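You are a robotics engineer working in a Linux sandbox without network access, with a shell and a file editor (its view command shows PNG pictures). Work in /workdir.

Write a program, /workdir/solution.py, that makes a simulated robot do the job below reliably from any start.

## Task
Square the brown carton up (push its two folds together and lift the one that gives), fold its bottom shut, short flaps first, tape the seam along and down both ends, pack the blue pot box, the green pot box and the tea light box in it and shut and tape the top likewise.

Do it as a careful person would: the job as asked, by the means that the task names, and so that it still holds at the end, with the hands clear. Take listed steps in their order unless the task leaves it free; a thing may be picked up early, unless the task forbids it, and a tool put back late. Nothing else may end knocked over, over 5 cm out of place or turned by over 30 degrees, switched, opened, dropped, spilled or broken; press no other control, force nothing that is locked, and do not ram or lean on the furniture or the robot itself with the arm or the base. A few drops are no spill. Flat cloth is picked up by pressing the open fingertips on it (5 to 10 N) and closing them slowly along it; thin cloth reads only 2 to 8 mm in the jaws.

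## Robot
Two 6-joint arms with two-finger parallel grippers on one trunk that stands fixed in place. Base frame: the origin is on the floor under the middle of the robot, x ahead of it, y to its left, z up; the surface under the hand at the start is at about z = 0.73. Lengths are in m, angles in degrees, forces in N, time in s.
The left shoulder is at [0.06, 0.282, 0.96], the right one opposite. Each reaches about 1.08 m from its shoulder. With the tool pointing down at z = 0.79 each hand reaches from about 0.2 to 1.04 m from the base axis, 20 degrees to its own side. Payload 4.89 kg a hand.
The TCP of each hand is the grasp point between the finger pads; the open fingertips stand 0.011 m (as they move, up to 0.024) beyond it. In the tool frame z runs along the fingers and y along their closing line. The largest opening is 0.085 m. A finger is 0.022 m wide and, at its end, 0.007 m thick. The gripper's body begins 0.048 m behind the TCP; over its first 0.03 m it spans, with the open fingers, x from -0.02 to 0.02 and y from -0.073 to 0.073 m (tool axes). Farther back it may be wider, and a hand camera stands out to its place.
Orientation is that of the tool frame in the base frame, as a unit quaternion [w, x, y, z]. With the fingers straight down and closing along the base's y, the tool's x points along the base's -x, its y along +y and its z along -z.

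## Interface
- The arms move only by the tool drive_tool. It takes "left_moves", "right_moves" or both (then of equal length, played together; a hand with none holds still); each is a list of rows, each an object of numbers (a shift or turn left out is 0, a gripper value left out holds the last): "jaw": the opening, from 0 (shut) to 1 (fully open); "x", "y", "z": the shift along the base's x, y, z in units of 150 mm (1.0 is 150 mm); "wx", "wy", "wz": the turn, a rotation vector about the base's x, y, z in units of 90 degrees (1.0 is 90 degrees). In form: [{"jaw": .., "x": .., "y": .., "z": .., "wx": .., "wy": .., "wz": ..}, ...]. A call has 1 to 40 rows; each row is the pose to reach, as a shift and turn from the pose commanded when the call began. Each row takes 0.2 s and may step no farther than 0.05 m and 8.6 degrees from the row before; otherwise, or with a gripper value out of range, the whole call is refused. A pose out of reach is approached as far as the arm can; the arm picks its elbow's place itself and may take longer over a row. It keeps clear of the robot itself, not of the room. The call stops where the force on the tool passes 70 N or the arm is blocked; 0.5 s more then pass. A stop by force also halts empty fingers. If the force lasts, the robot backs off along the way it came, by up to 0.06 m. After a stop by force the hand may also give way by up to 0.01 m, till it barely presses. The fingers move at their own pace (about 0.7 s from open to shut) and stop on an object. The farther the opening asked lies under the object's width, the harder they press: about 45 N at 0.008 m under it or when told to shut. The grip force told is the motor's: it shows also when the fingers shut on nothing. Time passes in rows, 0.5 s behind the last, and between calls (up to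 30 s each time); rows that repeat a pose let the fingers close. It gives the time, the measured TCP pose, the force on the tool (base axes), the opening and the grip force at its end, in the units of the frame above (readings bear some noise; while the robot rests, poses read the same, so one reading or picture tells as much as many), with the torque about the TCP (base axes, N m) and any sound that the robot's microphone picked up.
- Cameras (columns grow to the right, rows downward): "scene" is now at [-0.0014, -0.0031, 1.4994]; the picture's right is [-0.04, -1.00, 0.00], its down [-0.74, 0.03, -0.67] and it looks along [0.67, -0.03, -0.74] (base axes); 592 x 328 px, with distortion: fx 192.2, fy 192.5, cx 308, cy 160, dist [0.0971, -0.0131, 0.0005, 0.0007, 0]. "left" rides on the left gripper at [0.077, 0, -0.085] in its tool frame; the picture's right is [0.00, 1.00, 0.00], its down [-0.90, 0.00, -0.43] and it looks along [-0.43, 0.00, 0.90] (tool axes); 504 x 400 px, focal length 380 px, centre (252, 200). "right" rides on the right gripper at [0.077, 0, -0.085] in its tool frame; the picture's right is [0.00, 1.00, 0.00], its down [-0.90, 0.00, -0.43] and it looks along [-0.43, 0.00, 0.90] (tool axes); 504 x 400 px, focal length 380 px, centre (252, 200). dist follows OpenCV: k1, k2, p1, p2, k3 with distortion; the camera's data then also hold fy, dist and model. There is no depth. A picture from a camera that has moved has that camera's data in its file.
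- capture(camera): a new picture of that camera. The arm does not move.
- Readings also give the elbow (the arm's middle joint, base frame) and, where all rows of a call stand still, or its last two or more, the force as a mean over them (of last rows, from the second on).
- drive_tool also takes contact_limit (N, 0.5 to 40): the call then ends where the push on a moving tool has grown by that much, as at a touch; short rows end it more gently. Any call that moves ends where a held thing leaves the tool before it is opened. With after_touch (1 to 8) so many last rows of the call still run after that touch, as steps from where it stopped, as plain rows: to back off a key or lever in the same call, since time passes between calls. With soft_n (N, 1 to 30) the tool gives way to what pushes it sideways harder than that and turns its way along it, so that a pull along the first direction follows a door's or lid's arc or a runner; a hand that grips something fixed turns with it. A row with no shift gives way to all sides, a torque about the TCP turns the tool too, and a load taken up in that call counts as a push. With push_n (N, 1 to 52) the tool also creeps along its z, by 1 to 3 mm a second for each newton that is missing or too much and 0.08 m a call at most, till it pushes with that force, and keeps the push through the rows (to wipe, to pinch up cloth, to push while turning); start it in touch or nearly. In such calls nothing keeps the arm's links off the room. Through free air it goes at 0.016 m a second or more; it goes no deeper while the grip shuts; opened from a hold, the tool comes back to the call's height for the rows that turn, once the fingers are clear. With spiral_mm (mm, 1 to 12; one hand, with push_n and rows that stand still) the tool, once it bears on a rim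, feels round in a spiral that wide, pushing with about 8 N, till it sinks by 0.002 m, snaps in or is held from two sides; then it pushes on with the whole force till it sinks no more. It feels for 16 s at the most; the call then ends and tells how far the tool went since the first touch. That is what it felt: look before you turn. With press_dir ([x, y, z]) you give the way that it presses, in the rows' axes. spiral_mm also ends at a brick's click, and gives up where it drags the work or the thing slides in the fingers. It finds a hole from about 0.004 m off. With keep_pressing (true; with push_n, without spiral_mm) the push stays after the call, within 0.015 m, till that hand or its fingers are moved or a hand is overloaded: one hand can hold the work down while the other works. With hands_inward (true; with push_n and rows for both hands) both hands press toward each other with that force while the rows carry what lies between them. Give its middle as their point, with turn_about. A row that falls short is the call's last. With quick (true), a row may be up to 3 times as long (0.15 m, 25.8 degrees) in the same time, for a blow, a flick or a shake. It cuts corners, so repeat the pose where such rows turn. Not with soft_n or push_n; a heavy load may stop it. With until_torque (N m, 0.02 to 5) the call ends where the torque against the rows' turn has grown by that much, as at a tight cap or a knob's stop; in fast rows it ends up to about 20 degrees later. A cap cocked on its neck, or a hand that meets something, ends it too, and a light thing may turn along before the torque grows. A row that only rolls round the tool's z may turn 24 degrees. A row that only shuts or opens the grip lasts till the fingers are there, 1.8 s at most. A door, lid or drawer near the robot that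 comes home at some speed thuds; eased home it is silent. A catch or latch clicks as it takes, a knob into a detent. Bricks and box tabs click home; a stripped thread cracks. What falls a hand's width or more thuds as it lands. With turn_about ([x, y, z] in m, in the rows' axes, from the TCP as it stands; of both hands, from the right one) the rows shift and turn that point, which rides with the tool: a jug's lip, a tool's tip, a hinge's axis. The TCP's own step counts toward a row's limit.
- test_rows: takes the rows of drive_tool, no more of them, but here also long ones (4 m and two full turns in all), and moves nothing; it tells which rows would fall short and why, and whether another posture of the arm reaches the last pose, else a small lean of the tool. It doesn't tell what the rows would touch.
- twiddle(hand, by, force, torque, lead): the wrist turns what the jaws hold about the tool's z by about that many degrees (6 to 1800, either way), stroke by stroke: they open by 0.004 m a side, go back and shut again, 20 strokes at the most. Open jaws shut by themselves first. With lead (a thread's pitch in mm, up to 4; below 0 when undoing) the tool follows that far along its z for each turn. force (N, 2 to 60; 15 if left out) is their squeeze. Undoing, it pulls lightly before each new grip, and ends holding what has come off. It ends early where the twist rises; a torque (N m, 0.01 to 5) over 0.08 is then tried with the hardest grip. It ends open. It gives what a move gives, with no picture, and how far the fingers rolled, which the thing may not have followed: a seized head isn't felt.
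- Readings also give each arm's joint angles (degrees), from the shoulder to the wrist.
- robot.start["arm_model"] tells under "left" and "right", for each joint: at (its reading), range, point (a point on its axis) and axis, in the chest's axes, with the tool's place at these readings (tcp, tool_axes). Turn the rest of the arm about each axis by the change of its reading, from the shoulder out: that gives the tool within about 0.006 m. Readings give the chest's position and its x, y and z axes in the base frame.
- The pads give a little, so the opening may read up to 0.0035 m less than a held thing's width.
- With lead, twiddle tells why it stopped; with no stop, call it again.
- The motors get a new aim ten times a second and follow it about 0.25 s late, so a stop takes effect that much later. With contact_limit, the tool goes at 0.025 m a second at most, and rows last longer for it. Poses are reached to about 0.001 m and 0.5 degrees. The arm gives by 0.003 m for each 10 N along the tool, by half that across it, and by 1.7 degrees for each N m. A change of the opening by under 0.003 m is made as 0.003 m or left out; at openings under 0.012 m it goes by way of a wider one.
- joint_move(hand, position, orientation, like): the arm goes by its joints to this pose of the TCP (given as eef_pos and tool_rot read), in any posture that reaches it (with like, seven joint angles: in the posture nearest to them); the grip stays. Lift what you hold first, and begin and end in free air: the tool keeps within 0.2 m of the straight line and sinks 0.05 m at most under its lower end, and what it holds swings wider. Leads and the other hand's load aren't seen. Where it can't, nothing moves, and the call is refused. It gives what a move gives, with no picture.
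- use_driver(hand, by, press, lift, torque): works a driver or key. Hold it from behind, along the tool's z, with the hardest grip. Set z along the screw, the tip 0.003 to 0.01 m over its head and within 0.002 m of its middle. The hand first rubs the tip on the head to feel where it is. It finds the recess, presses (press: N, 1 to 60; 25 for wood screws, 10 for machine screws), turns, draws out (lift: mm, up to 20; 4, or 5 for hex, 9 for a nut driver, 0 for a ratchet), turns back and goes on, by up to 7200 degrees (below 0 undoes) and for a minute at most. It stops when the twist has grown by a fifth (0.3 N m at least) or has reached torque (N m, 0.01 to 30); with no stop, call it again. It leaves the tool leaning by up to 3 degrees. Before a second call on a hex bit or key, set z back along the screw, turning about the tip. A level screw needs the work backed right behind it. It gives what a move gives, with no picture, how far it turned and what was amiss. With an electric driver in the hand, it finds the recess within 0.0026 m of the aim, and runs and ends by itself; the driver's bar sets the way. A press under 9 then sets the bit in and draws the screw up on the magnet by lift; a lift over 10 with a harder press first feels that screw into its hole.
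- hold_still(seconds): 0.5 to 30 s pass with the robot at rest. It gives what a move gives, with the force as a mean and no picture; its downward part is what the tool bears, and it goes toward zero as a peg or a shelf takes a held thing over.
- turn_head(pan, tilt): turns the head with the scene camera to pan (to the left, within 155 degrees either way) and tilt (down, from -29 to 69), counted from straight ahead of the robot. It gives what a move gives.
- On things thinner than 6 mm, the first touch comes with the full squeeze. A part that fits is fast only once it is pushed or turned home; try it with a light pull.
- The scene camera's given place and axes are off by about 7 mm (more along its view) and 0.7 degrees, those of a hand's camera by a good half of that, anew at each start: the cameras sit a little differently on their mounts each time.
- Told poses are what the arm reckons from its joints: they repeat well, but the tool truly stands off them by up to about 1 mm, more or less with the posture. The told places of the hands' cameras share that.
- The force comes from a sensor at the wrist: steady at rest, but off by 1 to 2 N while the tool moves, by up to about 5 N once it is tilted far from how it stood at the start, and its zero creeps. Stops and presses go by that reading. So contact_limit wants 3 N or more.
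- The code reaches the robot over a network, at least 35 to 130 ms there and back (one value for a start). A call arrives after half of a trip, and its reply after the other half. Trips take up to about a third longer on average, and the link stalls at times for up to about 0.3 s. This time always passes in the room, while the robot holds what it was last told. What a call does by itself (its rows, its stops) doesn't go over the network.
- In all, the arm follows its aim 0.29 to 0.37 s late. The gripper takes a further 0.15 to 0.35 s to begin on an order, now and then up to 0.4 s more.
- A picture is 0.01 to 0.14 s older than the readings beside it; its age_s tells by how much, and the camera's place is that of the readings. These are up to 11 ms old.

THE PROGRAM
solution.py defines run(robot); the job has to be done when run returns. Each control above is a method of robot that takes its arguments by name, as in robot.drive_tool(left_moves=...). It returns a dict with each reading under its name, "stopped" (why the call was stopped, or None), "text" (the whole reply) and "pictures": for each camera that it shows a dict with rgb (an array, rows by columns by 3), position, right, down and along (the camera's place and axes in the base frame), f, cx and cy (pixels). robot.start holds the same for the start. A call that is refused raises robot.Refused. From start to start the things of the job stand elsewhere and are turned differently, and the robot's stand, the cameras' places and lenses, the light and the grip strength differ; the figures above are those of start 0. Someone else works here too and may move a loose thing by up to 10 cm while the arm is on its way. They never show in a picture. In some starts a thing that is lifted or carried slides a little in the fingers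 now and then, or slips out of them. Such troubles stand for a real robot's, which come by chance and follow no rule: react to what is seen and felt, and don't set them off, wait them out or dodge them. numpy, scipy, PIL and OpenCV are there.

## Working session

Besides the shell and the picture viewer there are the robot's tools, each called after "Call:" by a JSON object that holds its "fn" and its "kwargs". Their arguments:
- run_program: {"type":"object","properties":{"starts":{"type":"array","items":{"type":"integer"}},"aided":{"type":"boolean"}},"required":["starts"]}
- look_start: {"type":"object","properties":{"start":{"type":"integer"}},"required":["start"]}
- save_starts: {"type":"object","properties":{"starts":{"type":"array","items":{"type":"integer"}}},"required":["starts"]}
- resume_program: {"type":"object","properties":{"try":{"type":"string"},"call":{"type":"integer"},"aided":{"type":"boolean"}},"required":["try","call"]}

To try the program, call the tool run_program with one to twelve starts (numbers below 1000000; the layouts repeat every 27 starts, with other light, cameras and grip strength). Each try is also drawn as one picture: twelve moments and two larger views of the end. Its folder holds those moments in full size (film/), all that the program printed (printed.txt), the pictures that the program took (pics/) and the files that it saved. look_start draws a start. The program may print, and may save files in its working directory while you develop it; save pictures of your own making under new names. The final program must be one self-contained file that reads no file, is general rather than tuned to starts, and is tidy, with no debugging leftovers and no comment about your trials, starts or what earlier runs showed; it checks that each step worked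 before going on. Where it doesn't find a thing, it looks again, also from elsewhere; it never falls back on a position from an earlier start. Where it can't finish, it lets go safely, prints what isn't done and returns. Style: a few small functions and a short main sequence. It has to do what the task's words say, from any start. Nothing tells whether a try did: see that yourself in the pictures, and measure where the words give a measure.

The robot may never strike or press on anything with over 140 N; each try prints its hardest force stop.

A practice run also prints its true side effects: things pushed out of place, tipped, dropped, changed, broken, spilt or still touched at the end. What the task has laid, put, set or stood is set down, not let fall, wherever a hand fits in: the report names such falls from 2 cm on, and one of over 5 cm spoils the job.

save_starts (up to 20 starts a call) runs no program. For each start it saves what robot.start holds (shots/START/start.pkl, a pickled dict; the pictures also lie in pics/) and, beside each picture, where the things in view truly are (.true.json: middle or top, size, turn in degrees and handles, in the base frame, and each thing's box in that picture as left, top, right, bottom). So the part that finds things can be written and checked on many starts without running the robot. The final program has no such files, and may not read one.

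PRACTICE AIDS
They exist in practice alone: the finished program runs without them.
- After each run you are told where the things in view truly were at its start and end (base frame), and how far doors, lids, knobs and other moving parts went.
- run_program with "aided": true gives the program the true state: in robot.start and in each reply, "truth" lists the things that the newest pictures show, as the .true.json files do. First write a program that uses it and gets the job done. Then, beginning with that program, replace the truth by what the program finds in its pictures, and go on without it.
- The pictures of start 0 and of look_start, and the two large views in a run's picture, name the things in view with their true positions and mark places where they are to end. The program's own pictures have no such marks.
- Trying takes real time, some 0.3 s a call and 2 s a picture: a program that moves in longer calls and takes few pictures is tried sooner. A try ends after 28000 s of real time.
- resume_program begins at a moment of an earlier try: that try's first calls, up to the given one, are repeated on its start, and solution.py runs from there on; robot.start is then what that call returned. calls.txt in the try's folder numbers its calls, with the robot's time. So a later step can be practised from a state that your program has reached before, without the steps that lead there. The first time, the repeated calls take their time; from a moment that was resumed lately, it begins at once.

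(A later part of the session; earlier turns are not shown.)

```bash
cd /workdir; ls; ls src tmp | head -100; cat build.sh; wc -l src/*
```

```text
__pycache__
build.sh
core.py
dev.py
exp.py
geo.py
geo2.py
kin.py
lay.py
lib0.py
old
pics
plan.py
runs
shots
solution.py
src
start0
tmp
src:
a_core.py
b_poses.py
c_plan.py
d1_match.py
d2_eyes.py
d_truth.py
e_steps.py
z_dev.py

tmp:
around.sh
blue.py
body.pkl
calfit.py
contacts.py
d.txt
data.py
dry.py
dryall.sh
e1.py
e2.py
e3.py
ed.py
ev0.pkl
ev1.pkl
evalfind.py
evalglance.py
evalheld.py
evalsurvey.py
evshow.py
f117.py
fitarm.py
fitarm2.py
g0.txt
g1.txt
geofit.py
gunfit.py
gunmap.py
h0.txt
h1.txt
handle.py
hold.py
ims.pkl
leaf0.pkl
leaf1.pkl
load.py
log.sh
m.png
m2.png
mont.py
mounts.pkl
moves.py
o1.txt
o2.txt
plot.py
pm.py
probe2.py
rect.py
resume.py
rooms.py
s1.py
s25.py
scan.py
scan2.py
scan3.py
scan4.py
spots.pkl
t1.py
t2.py
t3.py
t4.py
t5.py
t6.py
t7.py
t8.py
t9.py
v0.py
v1.py
v2.py
wide.py
x_open.py
x_pop.py
# build.sh dev | final
cd /workdir/src
case $1 in
dev) cat a_core.py b_poses.py c_plan.py d1_match.py d2_eyes.py e_steps.py z_dev.py;;
final) cat a_core.py b_poses.py c_plan.py d1_match.py d2_eyes.py e_steps.py | grep -v '# DEV';;
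esac > ../solution.py
python3 -m py_compile ../solution.py && wc -l ../solution.py
  239 src/a_core.py
  130 src/b_poses.py
  306 src/c_plan.py
  156 src/d1_match.py
  222 src/d2_eyes.py
   66 src/d_truth.py
  387 src/e_steps.py
  228 src/z_dev.py
 1734 total
```

```bash
cd /workdir; cat src/e_steps.py
```

```text
# ---------------------------------------------------------------- the steps

HOLDING_DOWN = np.zeros((0, 4))  # the load of a hand that is busy but carries nothing


class Job:
    def __init__(self, robot):
        self.robot, self.arms = robot, Arms(robot)
        self.eyes = Eyes(robot, self.arms)
        self.bench = None
        self.spot = self.opening = self.yaw = None  # where to work, how to open the carton, how to hold its seam
        self.homes = {}                             # name: where a thing was taken from, until it is put down
        self.rechecked = None                       # the thing that was just found in its place after all
        self.seam_held = None                       # where along the seam the right hand holds the flaps down
        self.clamped = False                        # whether the carton hangs between the two hands

    # ---- getting about and looking

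    def stand(self):
        return angles({h: self.arms.measured(h) for h in HANDS})

    def travel(self, station, opening=None):
        """Bring the hands there through free air."""
        for _ in range(3):
            self.arms.aim.update({h: self.arms.measured(h) for h in station})
            stop = self.arms.swing(route(self.bench, self.stand(), angles(station)), opening)
            if not stop or all(apart(self.arms.aim[h], T) < 0.02 and norm(rotvec(self.arms.aim[h], T)) < 6 for h, T in station.items()):
                return
        raise Trouble(stop)

    def rest(self, hands=HANDS):
        self.travel({h: pose((0.45, 0.45 * SIDE[h], 1.05)) @ pointing(-Z, -X) for h in hands})

    def locate(self, name, guess, reach=FAR):
        """Find a thing from above; where it does not show, look from elsewhere and from farther off."""
        self.bench.note(name, guess)
        for attempt in range(5):
            distance = (0.42 if 'flat' in name else 0.32) + 0.04 * attempt
            view = choose_view(self.bench, self.stand(), guess[:3, 3], distance, 3 * attempt)
            self.travel(view, 0.085)
            found = self.eyes.find(name, guess, view, reach * (1 + attempt / 2), self.bench)
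            if found is not None:
                return self.bench.note(name, level(found, found[2, 3]))
        raise Trouble('the %s is not to be seen' % name)

    def confirm(self, name, frame, hands):
        """See from where the hands are that a thing is in its place, and just where. A second look from above counts for more."""
        seen = self.eyes.find(name, frame, hands, NEAR, self.bench)
        certain, self.rechecked = self.rechecked == name, None
        if seen is not None and apart(level(seen, 0), level(frame, 0)) < 0.018:
            return self.bench.note(name, seen)
        if certain:
            return frame
        raise Astray(name, frame)

    def approach(self, station, opening):
        """Go to station(carton), and make sure of the carton from there."""
        self.travel(station(self.bench.carton), opening)
        return self.confirm(self.bench.shape, self.bench.carton, HANDS)

    def persist(self, step, *args):
        """Do a step; if a thing goes astray, find it and begin the step anew."""
        for _ in range(3):
            try:
                return step(*args)
            except Astray as lost:
                self.bench.loads = {h: balls for h, balls in self.bench.loads.items() if not len(balls)}
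                if apart(self.locate(lost.name, lost.near), lost.near) < 0.006:
                    self.rechecked = lost.name
        return step(*args)

    def survey(self):
        """Find the board with the head, then the things on it with the hands."""
        self.bench = self.eyes.glance()
        for pan, tilt in ((15, 45), (-20, 45), (40, 50), (0, 35)):
            if self.bench is None:
                self.robot.turn_head(pan=pan, tilt=tilt)
                self.bench = self.eyes.glance()
        if self.bench is None:
            raise Trouble('the board is not to be seen')
        for x, y, distance in ((0.2, -0.04, 0.55), (0.3, 0.03, 0.45), (0.1, 0.03, 0.45), (0.25, -0.1, 0.5)):
            for hand in HANDS:
                point = apply(self.bench.board, (x * SIDE[hand], y, 0))
                self.travel(choose_view(self.bench, self.stand(), point, distance, among=[hand]), 0.085)
            missing = self.eyes.survey(self.bench)
            if not missing:
                return
        raise Trouble('not to be seen: ' + ', '.join(missing))

    # ---- taking and putting down

    def take(self, name, hand, frame):
        arms, bench, grip = self.arms, self.bench, GRIPS[name]
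        width, squeeze = (0.022, 0.022) if name == GUN else (BOXES[name][1], 0.004)

        def station(frame, back):
            return {hand: frame @ grip @ shift(z=-back)}
        self.travel(station(frame, 0.085), width + 0.024)
        seen = self.confirm(name, frame, [hand])
        askew = seen[2, 2] < cosd(8) and least_room(bench, [station(seen, 0), station(seen, 0.085)]) > 0.005
        frame = seen if askew else level(seen, seen[2, 3])
        arms.glide([station(frame, 0.07), station(frame, 0.04)])
        blocked = arms.slide([station(frame, 0)], limit=8)
        if not blocked:
            arms.set_fingers(hand, width - squeeze)
        if blocked or abs(arms.width(hand) - width) > 0.006:
            arms.set_fingers(hand, width + 0.024)
            arms.glide([station(frame, 0.085)])
            raise Astray(name, frame)
        del bench.lying[name]
        self.homes.setdefault(name, level(frame, frame[2, 3]))
        arms.held[hand], bench.loads[hand] = (name, grip), load_balls(name)
        arms.glide([raised(station(frame, 0), 0.085)])

    def grip(self, hand):
        """See how the thing sits in the fingers."""
        name, grip = self.arms.held[hand]
        seen = self.eyes.held(name, hand)
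        self.arms.held[hand] = name, grip if seen is None else seen
        return self.arms.held[hand][1]

    def put_down(self, hand, place, over=0.085):
        arms, (name, grip) = self.arms, self.arms.held[hand]
        self.travel({hand: shift(z=over) @ place @ grip})
        grip = self.grip(hand)

        def station(z):
            return {hand: shift(z=z) @ place @ grip}
        arms.glide([station(over), station(0.016)], limit=6)
        z = arms.feel(station, [0.016, *np.arange(0.008, -0.02, -0.002)], {hand: Z}, 4 if name == GUN else 2.5)
        del arms.held[hand], self.bench.loads[hand]
        self.bench.note(name, place)
        arms.glide([station(z)] * 5, arms.width(hand) + (0.028 if name == GUN else 0.008))
        arms.glide([station(0.03)], step=0.01)
        arms.glide([station(over)], step=0.025)
        if self.eyes.find(name, place, [hand], NEAR, self.bench) is None and apart(self.locate(name, place), place) > NEAR:
            raise Astray(name, place)
        del self.homes[name]

    def carry(self, name, places, over=0.085):
        hand, box, place = choose_grip(self.bench, name, places)
        self.rest([h for h in HANDS if h != hand])
        self.take(name, hand, box)
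        self.put_down(hand, place, over)

    # ---- squaring up

    def flat(self):
        return facing(self.bench.carton, self.bench.board[:3, 0])

    def drag(self, flat, place):
        """Slide the flat carton along under the fingertips."""
        def station(frame, z, hand, yaw):
            return {hand: frame @ shift(z=0.022 + z) @ turn(Z, yaw) @ pointing(-Z, X)}
        way, _ = best(list(itertools.product(HANDS, range(0, 360, 90))),
                      lambda way: least_room(self.bench, [station(T, z, *way) for T in (flat, place) for z in (0, 0.06)]))
        self.travel(station(flat, 0.06, *way), 0.085)
        z = self.arms.feel(lambda z: station(flat, z, *way), np.arange(0.012, -0.015, -0.003), {way[0]: Z}, 10)
        self.arms.glide([station(place, z, *way), station(place, 0.06, *way)], step=0.01)
        self.locate('flat carton', place @ inv(flat) @ self.bench.carton)

    def make_room(self):
        """Choose where to open the carton and where to work on it, and clear both places."""
        bench = self.bench
        gives = np.sign(self.locate('flat carton', bench.carton)[:3, 0] @ bench.board[:3, 0])
        place, self.opening = choose_opening(bench, self.flat(), gives)
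        self.spot = choose_spot(bench, self.opening)
        areas = opening_area(self.flat()) + opening_area(place)
        for name in in_the_way(bench, areas, self.spot):
            self.persist(self.carry, name, free_places(bench, name, areas, self.spot))
        if apart(place, self.flat()) > 0:
            self.drag(self.flat(), place)

    def reach_folds(self):
        """Set the fingertips on the board, beside the two folds."""
        arms, hands, lying = self.arms, self.opening.hands, self.opening.lying
        self.approach(lambda _: hands(lying(self.flat(), 0, 0.07), 0, -0.012), 0)
        beside = hands(lying(self.flat(), 0), 0, -0.012)
        arms.glide([raised(beside, 0.045)])
        if arms.slide([beside], limit=8):
            arms.glide([raised(beside, 0.07)])
            raise Astray('flat carton', self.bench.carton)
        arms.glide([raised(beside, -0.0055)] * 3)
        self.opening.lower = {h: beside[h][2, 3] - arms.measured(h)[2, 3] - 0.0004 for h in HANDS}

    def open_wide(self):
        """Push the folds together and lift the one that gives, as far as they go; gives the squeeze that holds the carton."""
        arms, flat = self.arms, self.flat()
        outward = {h: s * flat[:3, 0] for h, s in SIDE.items()}

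        def station(angle, squeeze):
            return self.opening.hands(self.opening.lying(flat, angle, np.interp(angle, [20, 50], [0, 0.002])), angle, squeeze)
        for newtons in (32, 45):
            firm = arms.feel(lambda d: station(0, d), [-0.012, *np.arange(-0.002, 0.026, 0.003)], outward, newtons)
            arms.glide([station(a, np.interp(a, [12, 32], [firm, 0.003])) for a in range(2, 33, 2)])
            if np.mean([arms.force(h) @ outward[h] for h in HANDS]) < 16:
                arms.glide([station(a, np.interp(a, [32, 60], [0.003, 0])) for a in np.arange(35, 131, 2.5)], step=0.03)
                return arms.feel(lambda d: station(FOLD_STOP, d), np.arange(-0.002, 0.024, 0.002), outward, 13)
            arms.glide([station(a, 0.003) for a in range(28, -1, -4)])
        raise Trouble('the fold does not give')

    def square_up(self):
        """Open the carton well past square, as it springs back, and stand it on end."""
        self.make_room()
        self.reach_folds()
        arms, hands, standing, firm = self.arms, self.opening.hands, self.opening.standing, self.open_wide()
        self.clamped, wide = True, self.opening.lying(self.flat(), FOLD_STOP, 0.062)
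        arms.glide([hands(between(wide, standing(self.spot, 0.14), t), FOLD_STOP, firm) for t in np.linspace(0, 1, 16)], step=0.025)
        [self.robot.capture(camera=h) for h in (*HANDS, 'scene')]  # DEV
        up = arms.feel(lambda z: hands(standing(self.spot, z), FOLD_STOP, firm), np.arange(0.015, -0.02, -0.003), dict.fromkeys(HANDS, Z), 1.5)
        self.clamped, down = False, standing(self.spot, up)
        arms.glide([hands(down, a) for a in range(FOLD_STOP, 45, -5)] + [hands(down, 50, -0.01)])
        self.locate('open carton', self.spot @ shift(z=UPENDED))

    # ---- flaps

    def fold_short_flaps(self):
        """Bend both in as far as they go, so that they stay shut when they spring back."""
        arms = self.arms
        carton = self.approach(lambda c: raised(on_short_flaps(c, 0, 0.025), 0.05), 0)
        arms.glide([on_short_flaps(carton, 0, 0.025)] + [on_short_flaps(carton, a) for a in range(0, 162, 7)], limit=20)
        end = arms.feel(lambda a: on_short_flaps(carton, a), np.arange(165, 198, 4), {h: -s * carton[:3, 0] for h, s in SIDE.items()}, 3)
        arms.glide([on_short_flaps(carton, a) for a in np.linspace(end, 70, 10)] + [raised(on_short_flaps(carton, 70), 0.08)], step=0.025)
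        self.bench.note(self.bench.shape.replace('open', 'half-shut'), carton)

    def press_seam(self, along, newtons):
        carton = self.bench.carton
        self.arms.feel(lambda gap: on_seam(carton, along, self.yaw, gap), [0.006, *np.arange(-0.002, -0.025, -0.003)], {'right': Z}, newtons)
        self.bench.loads['right'], self.seam_held = HOLDING_DOWN, along

    def let_go_of_seam(self):
        if self.seam_held is not None:
            off = raised(on_seam(self.bench.carton, self.seam_held, self.yaw), 0.045)
            del self.bench.loads['right']
            self.seam_held = None
            self.arms.glide([off, {'right': pose(-0.11 * self.bench.carton[:3, 1] + 0.03 * Z) @ off['right']}], step=0.025)

    def hold_seam(self, along):
        if self.seam_held != along:
            self.let_go_of_seam()
            self.travel(raised(on_seam(self.bench.carton, along, self.yaw), 0.04))
            self.press_seam(along, 14)

    def fold_long_flaps(self):
        """Fold both; the left hand keeps one down while the right hand turns, and then holds both."""
        arms, first = self.arms, -50 if 'spread' in self.bench.shape else 0
        carton = self.approach(lambda c: on_long_flaps(c, first, 0.035), 0)
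        self.yaw, _ = holding_yaw(self.bench, carton)
        arms.glide([on_long_flaps(carton, a) for a in range(first, 91, 10)], limit=20)
        self.bench.note('half-shut carton', carton)
        arms.feel(lambda down: only('left', on_long_flaps(carton, 90, down=down)), np.arange(0, 0.025, 0.003), {'left': Z}, 4)
        arms.glide([only('right', on_long_flaps(carton, a, out)) for a, out in ((70, 0), (50, 0), (30, 0), (10, 0.035))], step=0.025)
        self.travel(on_second_flap(carton, -20, self.yaw, 0.035), 0.085)
        arms.glide([on_second_flap(carton, a, self.yaw) for a in range(10, 81, 10)]
                   + [on_second_flap(carton, 90, self.yaw, 0.004, 0.05), on_seam(carton, 0.05, self.yaw, 0.006)], limit=20)
        self.press_seam(0.05, 11)
        arms.glide([only('left', raised(on_long_flaps(carton, a, out), z)) for a, out, z in ((90, 0, 0.02), (60, 0.04, 0.03))], step=0.025)
        self.locate('shut carton', carton, NEAR)

    def spread_long_flaps(self):
        """Bend the long flaps outward, out of the way of the hand that packs."""
        carton = self.approach(lambda c: raised(in_long_flaps(c, 0, 0.016), 0.05), 0)
        self.arms.glide([in_long_flaps(carton, 0, 0.016)] + [in_long_flaps(carton, a) for a in range(-10, -101, -10)], limit=15)
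        self.arms.glide([in_long_flaps(carton, a) for a in range(-90, -19, 10)] + [raised(in_long_flaps(carton, -20), 0.06)], step=0.025)
        self.bench.note('open carton spread', carton)

    # ---- tape

    def roller_at(self, along, up, pitch):
        return rolling(self.bench.carton, along, up, pitch, self.arms.held['left'][1])

    def roll(self, *places):
        self.arms.glide([self.roller_at(*place) for place in (*places, places[-1])], step=0.008, deg=4)

    def roll_on_top(self, up, *places):
        """Roll along the seam, aiming a little under where the roller finds it."""
        for along, pitch in places:
            self.roll((along, up, pitch))
            gun = inv(self.bench.carton) @ self.arms.measured('left') @ inv(self.arms.held['left'][1])
            up = apply(gun, ROLLER)[2] - np.interp(pitch, [70, 120], [0.0055, 0.0035])
        return up

    def start_tape(self):
        """Roll up the right end and onto the seam; gives the roller's height there."""
        arms = self.arms
        for _ in range(3):
            self.travel(self.roller_at(-0.138, -0.03, 70))
            self.grip('left')
            arms.sounds.clear()
            near = arms.feel(lambda s: self.roller_at(s, -DOWN_THE_END, 70), [-0.135, *np.arange(-0.122, -0.09, 0.003)],
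                             {'left': -self.bench.carton[:3, 0]}, 6)
            self.roll((near, 0.019, 70))
            up = arms.feel(lambda up: self.roller_at(near + 0.008, up, 70), np.arange(0.019, -0.004, -0.002), {'left': Z}, 6)
            up = self.roll_on_top(up, (-0.07, 70), (-0.04, 70))
            if 'rip' in arms.sounds:
                return up
            self.roll((-0.04, 0.05, 70))
        raise Trouble('no tape comes off the roll')

    def end_tape(self, up):
        """Roll over the edge and down the left end, and tilt the blade onto the tape."""
        self.roll((0.095, up + 0.001, 125), (0.105, up + 0.001, 130), (0.115, up - 0.002, 135), (0.122, up - 0.008, 140))
        far = self.arms.feel(lambda s: self.roller_at(s, up - 0.018, 145), np.arange(0.124, 0.095, -0.002),
                             {'left': self.bench.carton[:3, 0]}, 5.5)
        self.roll((far, -DOWN_THE_END, 145))
        for pitch in range(141, 104, -4):
            self.roll((far, -DOWN_THE_END, pitch))
            if self.arms.sounds[-1] == 'snap':
                self.bench.shape = 'taped carton'
                return self.roll((far + 0.04, -DOWN_THE_END, pitch), (far + 0.05, 0, pitch))
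        raise Trouble('the blade does not cut the tape')

    def tape(self):
        """The right hand holds the seam shut ahead of the roller, and then behind it."""
        bench = self.bench
        self.take(GUN, 'left', bench.lying[GUN])
        if bench.shape != 'taped carton':
            self.hold_seam(0.05)
            up = self.start_tape()
            self.let_go_of_seam()
            up = self.roll_on_top(up, (-0.01, 73), (0.02, 82), (0.045, 93), (0.065, 106), (0.085, 120))
            self.hold_seam(-0.045)
            self.end_tape(up)
        self.let_go_of_seam()
        self.put_down('left', self.homes[GUN])
        bench.note('shut carton', self.locate('taped carton', bench.carton))

    # ---- turning over, packing, leaving

    def tip(self, spot, tilt, was, start, end):
        """Take the carton by its ends, at its middle, and tip it by a quarter turn."""
        arms, outward = self.arms, {h: s * spot[:3, 0] for h, s in SIDE.items()}
        arms.glide([on_ends(spot @ shift(z=start), t, -0.03) for t in np.linspace(was, tilt, 12)], step=0.03)
        firm = arms.feel(lambda d: on_ends(spot @ shift(z=start), tilt, d), [-0.012, *np.arange(-0.002, 0.014, 0.002)], outward, 14)
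        self.clamped = True
        arms.glide([on_ends(spot @ shift(z=0.125), tilt + t, firm) for t in np.linspace(0, 90, 14)], step=0.02)
        z = arms.feel(lambda z: on_ends(spot @ shift(z=z), tilt + 90, firm), end + np.arange(0.012, -0.015, -0.003),
                      dict.fromkeys(HANDS, Z), 2)
        self.clamped = False
        arms.glide([on_ends(spot @ shift(z=z), tilt + 90, -0.03)])

    def turn_over(self):
        standing, lying = UPENDED / 2, (WIDTH + 2 * CARD) / 2
        tilt, _ = tipping_tilt(self.bench, level(self.bench.carton, BOARD_TOP))
        spot = level(self.approach(lambda c: on_ends(c @ shift(z=-standing), tilt + 45, -0.04), 0.043), BOARD_TOP)
        self.tip(spot, tilt, tilt + 45, standing, lying)
        self.tip(spot, tilt, tilt + 90, lying, standing)
        self.arms.glide([on_ends(spot @ shift(z=standing), tilt + t, -0.04) for t in (90, 75, 60, 45)], step=0.03)
        self.locate('open carton', spot @ shift(z=UPRIGHT))

    def pack(self, name):
        carton = self.locate(self.bench.shape, self.bench.carton)
        if gap_between(self.bench.lying[name], BOXES[name], carton, (LENGTH, WIDTH)) > 0:
            slots = box_slots(carton, name)
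            self.carry(name, slots, carton[2, 3] + FLAP + 0.02 - slots[0][2, 3])

    def let_go(self):
        """Set down whatever is held, and take the hands away."""
        arms = self.arms
        if self.clamped:
            arms.slide([raised(arms.aim, -0.2)], limit=5)
        for hand in HANDS:
            arms.slide([{hand: shift(z=0.03) @ arms.aim[hand] @ shift(z=-0.03)}], limit=20)
        for hand, (name, _) in list(arms.held.items()):
            self.put_down(hand, self.homes[name])
        self.rest()


def run(robot):
    job = Job(robot)
    shut = [('fold the short flaps', job.fold_short_flaps), ('fold the long flaps', job.fold_long_flaps), ('tape the seam', job.tape)]
    steps = [('find the things', job.survey), ('square the carton up', job.square_up),
             *((what + ' of the bottom', step) for what, step in shut),
             ('turn the carton over', job.turn_over), ('spread the long flaps', job.spread_long_flaps),
             *(('pack the ' + name, job.pack, name) for name in BOXES),
             *((what + ' of the top', step) for what, step in shut), ('take the hands away', job.rest)]
    try:
        while steps:
            job.persist(*steps[0][1:])
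            steps.pop(0)
    except (Trouble, robot.Refused) as trouble:
        print('Stopped: %s. Not done: %s.' % (trouble, ', '.join(step[0] for step in steps)))
        with contextlib.suppress(Trouble, robot.Refused):
            if job.bench:
                job.let_go()
```

```bash
cd /workdir; cat src/a_core.py src/b_poses.py
```

```text
import contextlib
import itertools
import re

import cv2
import numpy as np
from scipy.spatial.transform import Rotation

X, Y, Z = np.eye(3)
HANDS = ('left', 'right')
SIDE = {'left': 1, 'right': -1}
JOINT_RANGE = np.array([[-170, 170], [-38, 112], [2, 159], [-66, 273], [-170, 170], [-175, 175]])  # without folding onto itself
BOARD_TOP = 0.742
inv = np.linalg.inv
norm = np.linalg.norm


class Trouble(Exception):
    """A step did not work."""


class Astray(Trouble):
    """A thing is not where it should be: it was moved, or missed, or it slipped out of the fingers."""

    def __init__(self, name, near):
        super().__init__('the %s is not where it should be' % name)
        self.name, self.near = name, near


# ---------------------------------------------------------------- geometry

def unit(v):
    return np.asarray(v, float) / norm(v)


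def cross(a, b):
    return np.array([a[1] * b[2] - a[2] * b[1], a[2] * b[0] - a[0] * b[2], a[0] * b[1] - a[1] * b[0]])


def heading(deg):
    return np.array([np.cos(np.radians(deg)), np.sin(np.radians(deg)), 0.0])


def azimuth(v):
    return np.degrees(np.arctan2(v[1], v[0]))


def wrap(deg, period=360):
    return (deg + period / 2) % period - period / 2


def sind(deg):
    return np.sin(np.radians(deg))


def cosd(deg):
    return np.cos(np.radians(deg))


def pose(p=(0, 0, 0), R=np.eye(3)):
    T = np.eye(4)
    T[:3, :3], T[:3, 3] = R, p
    return T


def shift(x=0.0, y=0.0, z=0.0):
    return pose((x, y, z))


def turn(axis, deg):
    return pose(R=cv2.Rodrigues(unit(axis) * np.radians(deg))[0])


def pointing(z, x):
    """Orientation with its z along z and its x as near to x as can be."""
    z = unit(z)
    x = unit(x - z * (z @ x))
    return pose(R=np.array([x, cross(z, x), z]).T)


def apply(T, p):
    return np.asarray(p, float) @ T[:3, :3].T + T[:3, 3]


def rotvec(A, B):
    """The turn from A to B about base axes, in degrees."""
    return np.degrees(Rotation.from_matrix(B[:3, :3] @ A[:3, :3].T).as_rotvec())


def between(A, B, t):
    R = Rotation.from_rotvec(np.radians(rotvec(A, B)) * t).as_matrix() @ A[:3, :3]
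    return pose(A[:3, 3] * (1 - t) + B[:3, 3] * t, R)


def level(T, z):
    """The upright frame at height z under a thing that may lie askew."""
    return shift(*apply(T, 0.03 * Z)[:2], z) @ turn(Z, azimuth(T[:3, 0]))


def apart(A, B):
    return norm(A[:3, 3] - B[:3, 3])


# ---------------------------------------------------------------- arm model

def shoulder(hand):
    return np.array([0.06, 0.42 * SIDE[hand], 0.96])


def arm_points(hand, q):
    """Tool pose, the arm's joints from shoulder to wrist, and the elbow's axis at joint angles q."""
    s = SIDE[hand]
    out, side = heading(-s * q[0]), s * heading(90 - s * q[0])
    elbow = shoulder(hand) + 0.425 * (sind(q[1]) * out + cosd(q[1]) * Z)
    wrist1 = elbow + 0.392 * (sind(q[1] + q[2]) * out + cosd(q[1] + q[2]) * Z)
    pitch = q[1] + q[2] - q[3]
    axis = cosd(pitch) * out - sind(pitch) * Z
    wrist2 = wrist1 - 0.1333 * side
    wrist3 = wrist2 + 0.1 * axis
    z = -sind(q[4]) * (sind(pitch) * out + cosd(pitch) * Z) - cosd(q[4]) * side
    T = pose(wrist3 + 0.242 * z) @ pointing(z, -axis) @ turn(Z, -s * q[5])
    return T, (shoulder(hand), elbow, wrist1, wrist2, wrist3), side


def joints(hand, T):
    """Joint angles for a tool pose in the arm's usual posture; out of reach, the elbow comes out straight."""
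    s, z = SIDE[hand], T[:3, 2]
    d = T[:3, 3] - 0.242 * z - shoulder(hand)
    pan = azimuth(d) + s * np.degrees(np.arcsin(min(1, 0.1333 / norm(d[:2]))))
    out, left = heading(pan), heading(pan + 90)
    axis = unit(cross(z, left))
    far, high = (d - 0.1 * axis) @ out, (d - 0.1 * axis)[2]
    c = np.clip((far ** 2 + high ** 2 - 0.425 ** 2 - 0.392 ** 2) / (2 * 0.425 * 0.392), -1, 1)
    elbow = np.degrees(np.arccos(c))
    lift = np.degrees(np.arctan2(far, high) - np.arctan2(0.392 * sind(elbow), 0.425 + 0.392 * c))
    pitch = np.degrees(np.arctan2(-axis[2], axis @ out))
    swing = np.degrees(np.arctan2(z @ cross(left, axis), -s * z @ left))
    roll = -s * np.degrees(np.arctan2(T[:3, 0] @ cross(axis, z), -T[:3, 0] @ axis))
    return np.array([-s * pan, lift, elbow, wrap(lift + elbow - pitch - 103) + 103, swing, roll])


def angles(poses):
    return {h: joints(h, T) for h, T in poses.items()}


# ---------------------------------------------------------------- moving

class Arms:
    """Both arms. A dict of hand: tool pose (4 x 4, base frame) is one station; a path is a list of stations."""

    def __init__(self, robot):
        self.robot, self.last = robot, robot.start
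        self.aim = {h: self.measured(h) for h in HANDS}
        self.held = {}  # hand: name of what it holds, and the tool's pose in that thing's frame
        self.sounds = []

    def measured(self, hand):
        w, x, y, z = self.last[hand + '_tool_rot']
        return pose(self.last[hand + '_eef_pos'], Rotation.from_quat([x, y, z, w]).as_matrix())

    def force(self, hand):
        return np.array(self.last[hand + '_force'])

    def width(self, hand):
        return self.last[hand + '_grip_width']

    def _row(self, hand, T, opening):
        step = np.r_[(T[:3, 3] - self.aim[hand][:3, 3]) / 0.15, rotvec(self.aim[hand], T) / 90]
        row = dict(zip(('x', 'y', 'z', 'wx', 'wy', 'wz'), map(float, step)))
        return row if opening is None else dict(row, jaw=float(min(1, opening / 0.085)))

    def _spaced(self, path, step, deg):
        """The path, from the present aim on, cut into rows that are short enough."""
        rows, at = [], self.aim
        for to in path:
            n = max(max(apart(at[h], T) / step, norm(rotvec(at[h], T)) / deg) for h, T in to.items())
            n = max(1, int(np.ceil(n - 1e-6)))
            rows += [{h: between(at[h], T, (i + 1) / n) for h, T in to.items()} for i in range(n)]
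            at = to
        return rows

    def _drive(self, rows, opening, limit):
        moves = {h + '_moves': [self._row(h, row[h], opening) for row in rows] for h in rows[0]}
        self.last = self.robot.drive_tool(**moves, **({'contact_limit': limit} if limit else {}))
        self.sounds += re.findall(r'\b(rip|snap)\b', self.last['text'])
        stop = self.last['stopped'] or ''.join(re.findall('out of reach.*', self.last['text']))
        self.aim.update({h: self.measured(h) for h in HANDS} if stop else rows[-1])
        for hand in list(self.held):
            if self.last[hand + '_grip_force'] < 2 or self.width(hand) < 0.01:
                name, grip = self.held.pop(hand)
                raise Astray(name, level(self.measured(hand) @ inv(grip), BOARD_TOP))
        return stop

    def slide(self, path, opening=None, step=0.015, deg=7.5, limit=None):
        """Go through the stations on straight lines; tells why it stopped, if it did."""
        rows = self._spaced(path, step, deg)
        while rows:
            now = list(itertools.takewhile(lambda row: all(norm(rotvec(self.aim[h], row[h])) < 160 for h in row), rows[:40]))
            stop, done = self._drive(now, opening, limit), len(now)
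            if stop:
                harmless = re.search(r'row (\d+)( .*left the tool|: .*short by 0.00\d m and [0-4]\.)', stop)
                if not harmless:
                    return stop
                done = int(harmless.group(1)) - ('left the tool' in stop)
            rows = self._spaced(rows[done:], 0.049, 8.5)
        return None

    def glide(self, path, *args, **options):
        stop = self.slide(path, *args, **options)
        if stop:
            raise Trouble(stop)

    def swing(self, stations, opening):
        """Go by the joints from the first set of joint angles through the others."""
        path, ts = [], np.linspace(0, 1, 41)
        for a, b in zip(stations, stations[1:]):
            def at(t):
                return {h: arm_points(h, a[h] + (b[h] - a[h]) * t)[0] for h in b}
            fine = [at(t) for t in ts]
            rows = np.cumsum([0] + [max(max(apart(p[h], q[h]) / 0.035, norm(rotvec(p[h], q[h])) / 8) for h in b) + 1e-6
                                    for p, q in zip(fine, fine[1:])])
            path += [at(t) for t in np.interp(np.linspace(0, rows[-1], int(rows[-1]) + 2)[1:], rows, ts)]
        return self.slide(path, opening, step=0.049, deg=8.5)

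    def set_fingers(self, hand, opening):
        self.glide([{hand: self.aim[hand]}] * 6, opening)

    def feel(self, station, values, along, newtons):
        """Step through station(value) until the hands are pushed back, each along its direction, that much harder.

        It gives the value for just that push."""
        self.glide([station(values[0])] * 3)
        free, push = {h: self.force(h) for h in along}, 0.0
        for before, value in zip(values, values[1:]):
            self.glide([station(value)] * 3)
            less, push = push, np.mean([(self.force(h) - free[h]) @ way for h, way in along.items()])
            if push > newtons:
                return np.interp(newtons, [less, push], [before, value])
        raise Trouble('nothing was felt where something should be')


# ---------------------------------------------------------------- the things, and where the hands go on them
# A carton frame has its origin in the middle of the upper face, x along the seam towards the left hand's end, z up.

LENGTH, WIDTH, WALL, FLAP, CARD = 0.2, 0.14, 0.101, 0.07, 0.0035
UPRIGHT, UPENDED = 0.1072, 0.1755  # height of the upper face, with the lower flaps shut and open
FLOOR = 0.004                      # height of the floor inside, between the short flaps
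FOLD_STOP = 135                    # how far the folds of the flat carton open
BLUE, GREEN, TEA = 'blue pot box', 'green pot box', 'tea light box'
BOXES = {BLUE: (0.054, 0.054, 0.042), GREEN: (0.054, 0.054, 0.042), TEA: (0.12, 0.042, 0.036)}
CAMERA = pose((0.077, 0, -0.085)) @ pointing((-0.43, 0, 0.9), X)
GUN_AXIS = 0.029                   # the gun's frame lies on the board, x from handle to roller
GUN, ROLLER = 'tape gun', np.array([0.139, -0.049, 0.032])
DOWN_THE_END = 0.045               # the tape goes about half way down the end walls


def raised(poses, z):
    return {h: shift(z=z) @ T for h, T in poses.items()}


class Opening:
    """The hands on the two folds of the carton: gives is 1 if the left fold gives, -1 if the right one does."""

    def __init__(self, gives, tilt):
        self.gives, self.tilt = gives, tilt
        self.lower = dict.fromkeys(HANDS, 0.0)  # how much lower each hand goes to just touch the board

    def lying(self, flat, angle, up=0.0):
        """Frame on the diagonal of the carton, which is opened by angle and rests on its lower crease."""
        lifted = np.interp(angle, [0, 15, 50, 180], [0, 0, 25, 90])
        return (flat @ shift(-0.03 * self.gives, 0, 0.0065 + up) @ turn(Y, self.gives * (lifted - angle / 2))
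                @ shift(0.03 * self.gives * cosd(angle / 2), 0, 0.17 * sind(angle / 2)))

    def standing(self, spot, up=0.0):
        """Frame on the diagonal of the carton, which stands on its top flaps."""
        return spot @ turn(Z, 48 * self.gives) @ shift(z=FLAP + WALL / 2 + up) @ turn(X, 90)

    def hands(self, diagonal, angle, squeeze=0.0):
        """The sides of the shut fingers on the folds. They lean so as to face along the line from one fold to the other."""
        half = 0.17 * cosd(angle / 2) + CARD * sind(angle / 2) - squeeze
        high, deep = 0.03 * self.gives * sind(angle / 2), np.interp(angle, [110, 128], [0, 0.008])
        lean = {self.gives: np.interp(angle, [60, 120], [-5, -2]), -self.gives: np.interp(angle, [20, 120], [0, 18])}
        return {h: diagonal @ shift(s * half, 0, s * high - deep - self.lower[h]) @ turn(Y, s * lean[s]) @ turn(X, -self.tilt)
                @ pointing(-Z, s * X) @ shift(x=0.011, z=-0.024) for h, s in SIDE.items()}


def hinge(carton, hand, long):
    """Frame on the hinge of that hand's flap, x outward."""
    if long:
        return carton @ turn(Z, 90 * SIDE[hand]) @ shift(WIDTH / 2, 0, -CARD)
    return carton @ turn(Z, 90 - 90 * SIDE[hand]) @ shift(LENGTH / 2, 0, -0.0077)


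def on_flap(at, angle, lean, radius, gap=0.0, inner=False, spread=False, yaw=0, camera=1):
    """Fingertips on a flap that is folded inward by angle."""
    R = turn(Z, yaw) @ turn(Y, lean) @ pointing(-Z, camera * X)
    normal = np.array([cosd(angle), 0, sind(angle)]) * (-1 if inner else 1)
    off = (0 if inner else CARD) + gap + abs(normal @ R[:3, :2]) @ [0.011, 0.0495 if spread else 0.007]
    tip = radius * np.array([-sind(angle), 0, cosd(angle)]) + normal * off
    return at @ pose(tip) @ R @ shift(z=-0.011 if spread else -0.024)


def on_short_flaps(carton, angle, gap=0.0):
    lean = np.interp(angle, [100, 150], [20, 0])
    return {h: on_flap(hinge(carton, h, False), angle, lean, 0.045, gap) for h in HANDS}


def in_long_flaps(carton, angle, gap=0.0):
    return {h: on_flap(hinge(carton, h, True), angle, 20, 0.042, gap, inner=True) for h in HANDS}


def on_long_flaps(carton, angle, out=0.0, down=0.0):
    """The hands push against each other, beside the middle, which leaves room for the right hand to hold the seam."""
    radius, lean = np.interp(angle, [-50, -25, 10], [0.05, 0.048, 0.044]), np.interp(angle, [10, 80], [20, 40])
    gap = max(0, 0.025 * sind(-angle - 20)) - down
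    return {h: on_flap(hinge(carton @ shift(-0.03), h, True) @ shift(x=out), angle, lean, radius, gap) for h in HANDS}


def only(hand, station):
    return {hand: station[hand]}


def on_second_flap(carton, angle, yaw, gap=0.0, radius=None, along=0.05):
    radius = radius or np.interp(angle, [0, 60], [0.04, 0.045])
    at = hinge(carton, 'right', True) @ shift(y=along)
    return {'right': on_flap(at, angle, np.interp(angle, [60, 90], [40, 46]), radius, gap, spread=True, yaw=-yaw, camera=-1)}


def on_seam(carton, along, yaw, gap=0.0):
    """The open right hand, one finger on each long flap."""
    return on_second_flap(carton, 90, yaw, gap, 0.077, along)


def on_ends(axis, tilt, squeeze=0.0):
    """Half-open fingertips on the two end walls."""
    return {h: axis @ turn(X, tilt) @ shift(x=s * (LENGTH / 2 + CARD - squeeze)) @ turn(Y, s * 25)
            @ pointing(-Z, s * X) @ shift(x=0.011, z=-0.02) for h, s in SIDE.items()}


def box_grip(name):
    """The tool in a box's frame: from above, across its width, the camera towards its x."""
    length, width, height = BOXES[name]
    return shift(-min(0.012, (length - width) / 2), 0, height + 0.004) @ pointing(-Z, X)


def box_turns(name):
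    return [turn(Z, yaw) for yaw in range(0, 360, 90 if BOXES[name][0] == BOXES[name][1] else 180)]


def box_slots(carton, name):
    """Frames for a box in the carton. They are stacked across its middle, where the short flaps swing past."""
    floor = carton @ shift(z=FLOOR - UPRIGHT)
    if name == TEA:
        return [floor @ shift(z=BOXES[BLUE][2]) @ turn(Z, yaw) for yaw in (90, -90)]
    side = 1 if name == BLUE else -1
    return [floor @ shift(y=-0.032 * side) @ turn(Z, 90 * side)]


# The gun is held by its handle, with the hand leaning back so far that the handle nearly lies on the palm.
GRIPS = {GUN: shift(-0.065, -0.018, GUN_AXIS + 0.003) @ turn(Y, -43) @ pointing(-Z, X), **{name: box_grip(name) for name in BOXES}}


def rolling(carton, along, up, pitch, grip=GRIPS[GUN]):
    """The left hand, with the gun's roller at that place and its handle pitched up from behind."""
    return {'left': carton @ shift(along, 0, up) @ turn(Y, pitch) @ turn(X, -90) @ pose(-ROLLER) @ grip}


def viewing(point, along, distance, up):
    return pose(point - unit(along) * distance) @ pointing(along, up) @ inv(CAMERA)
```

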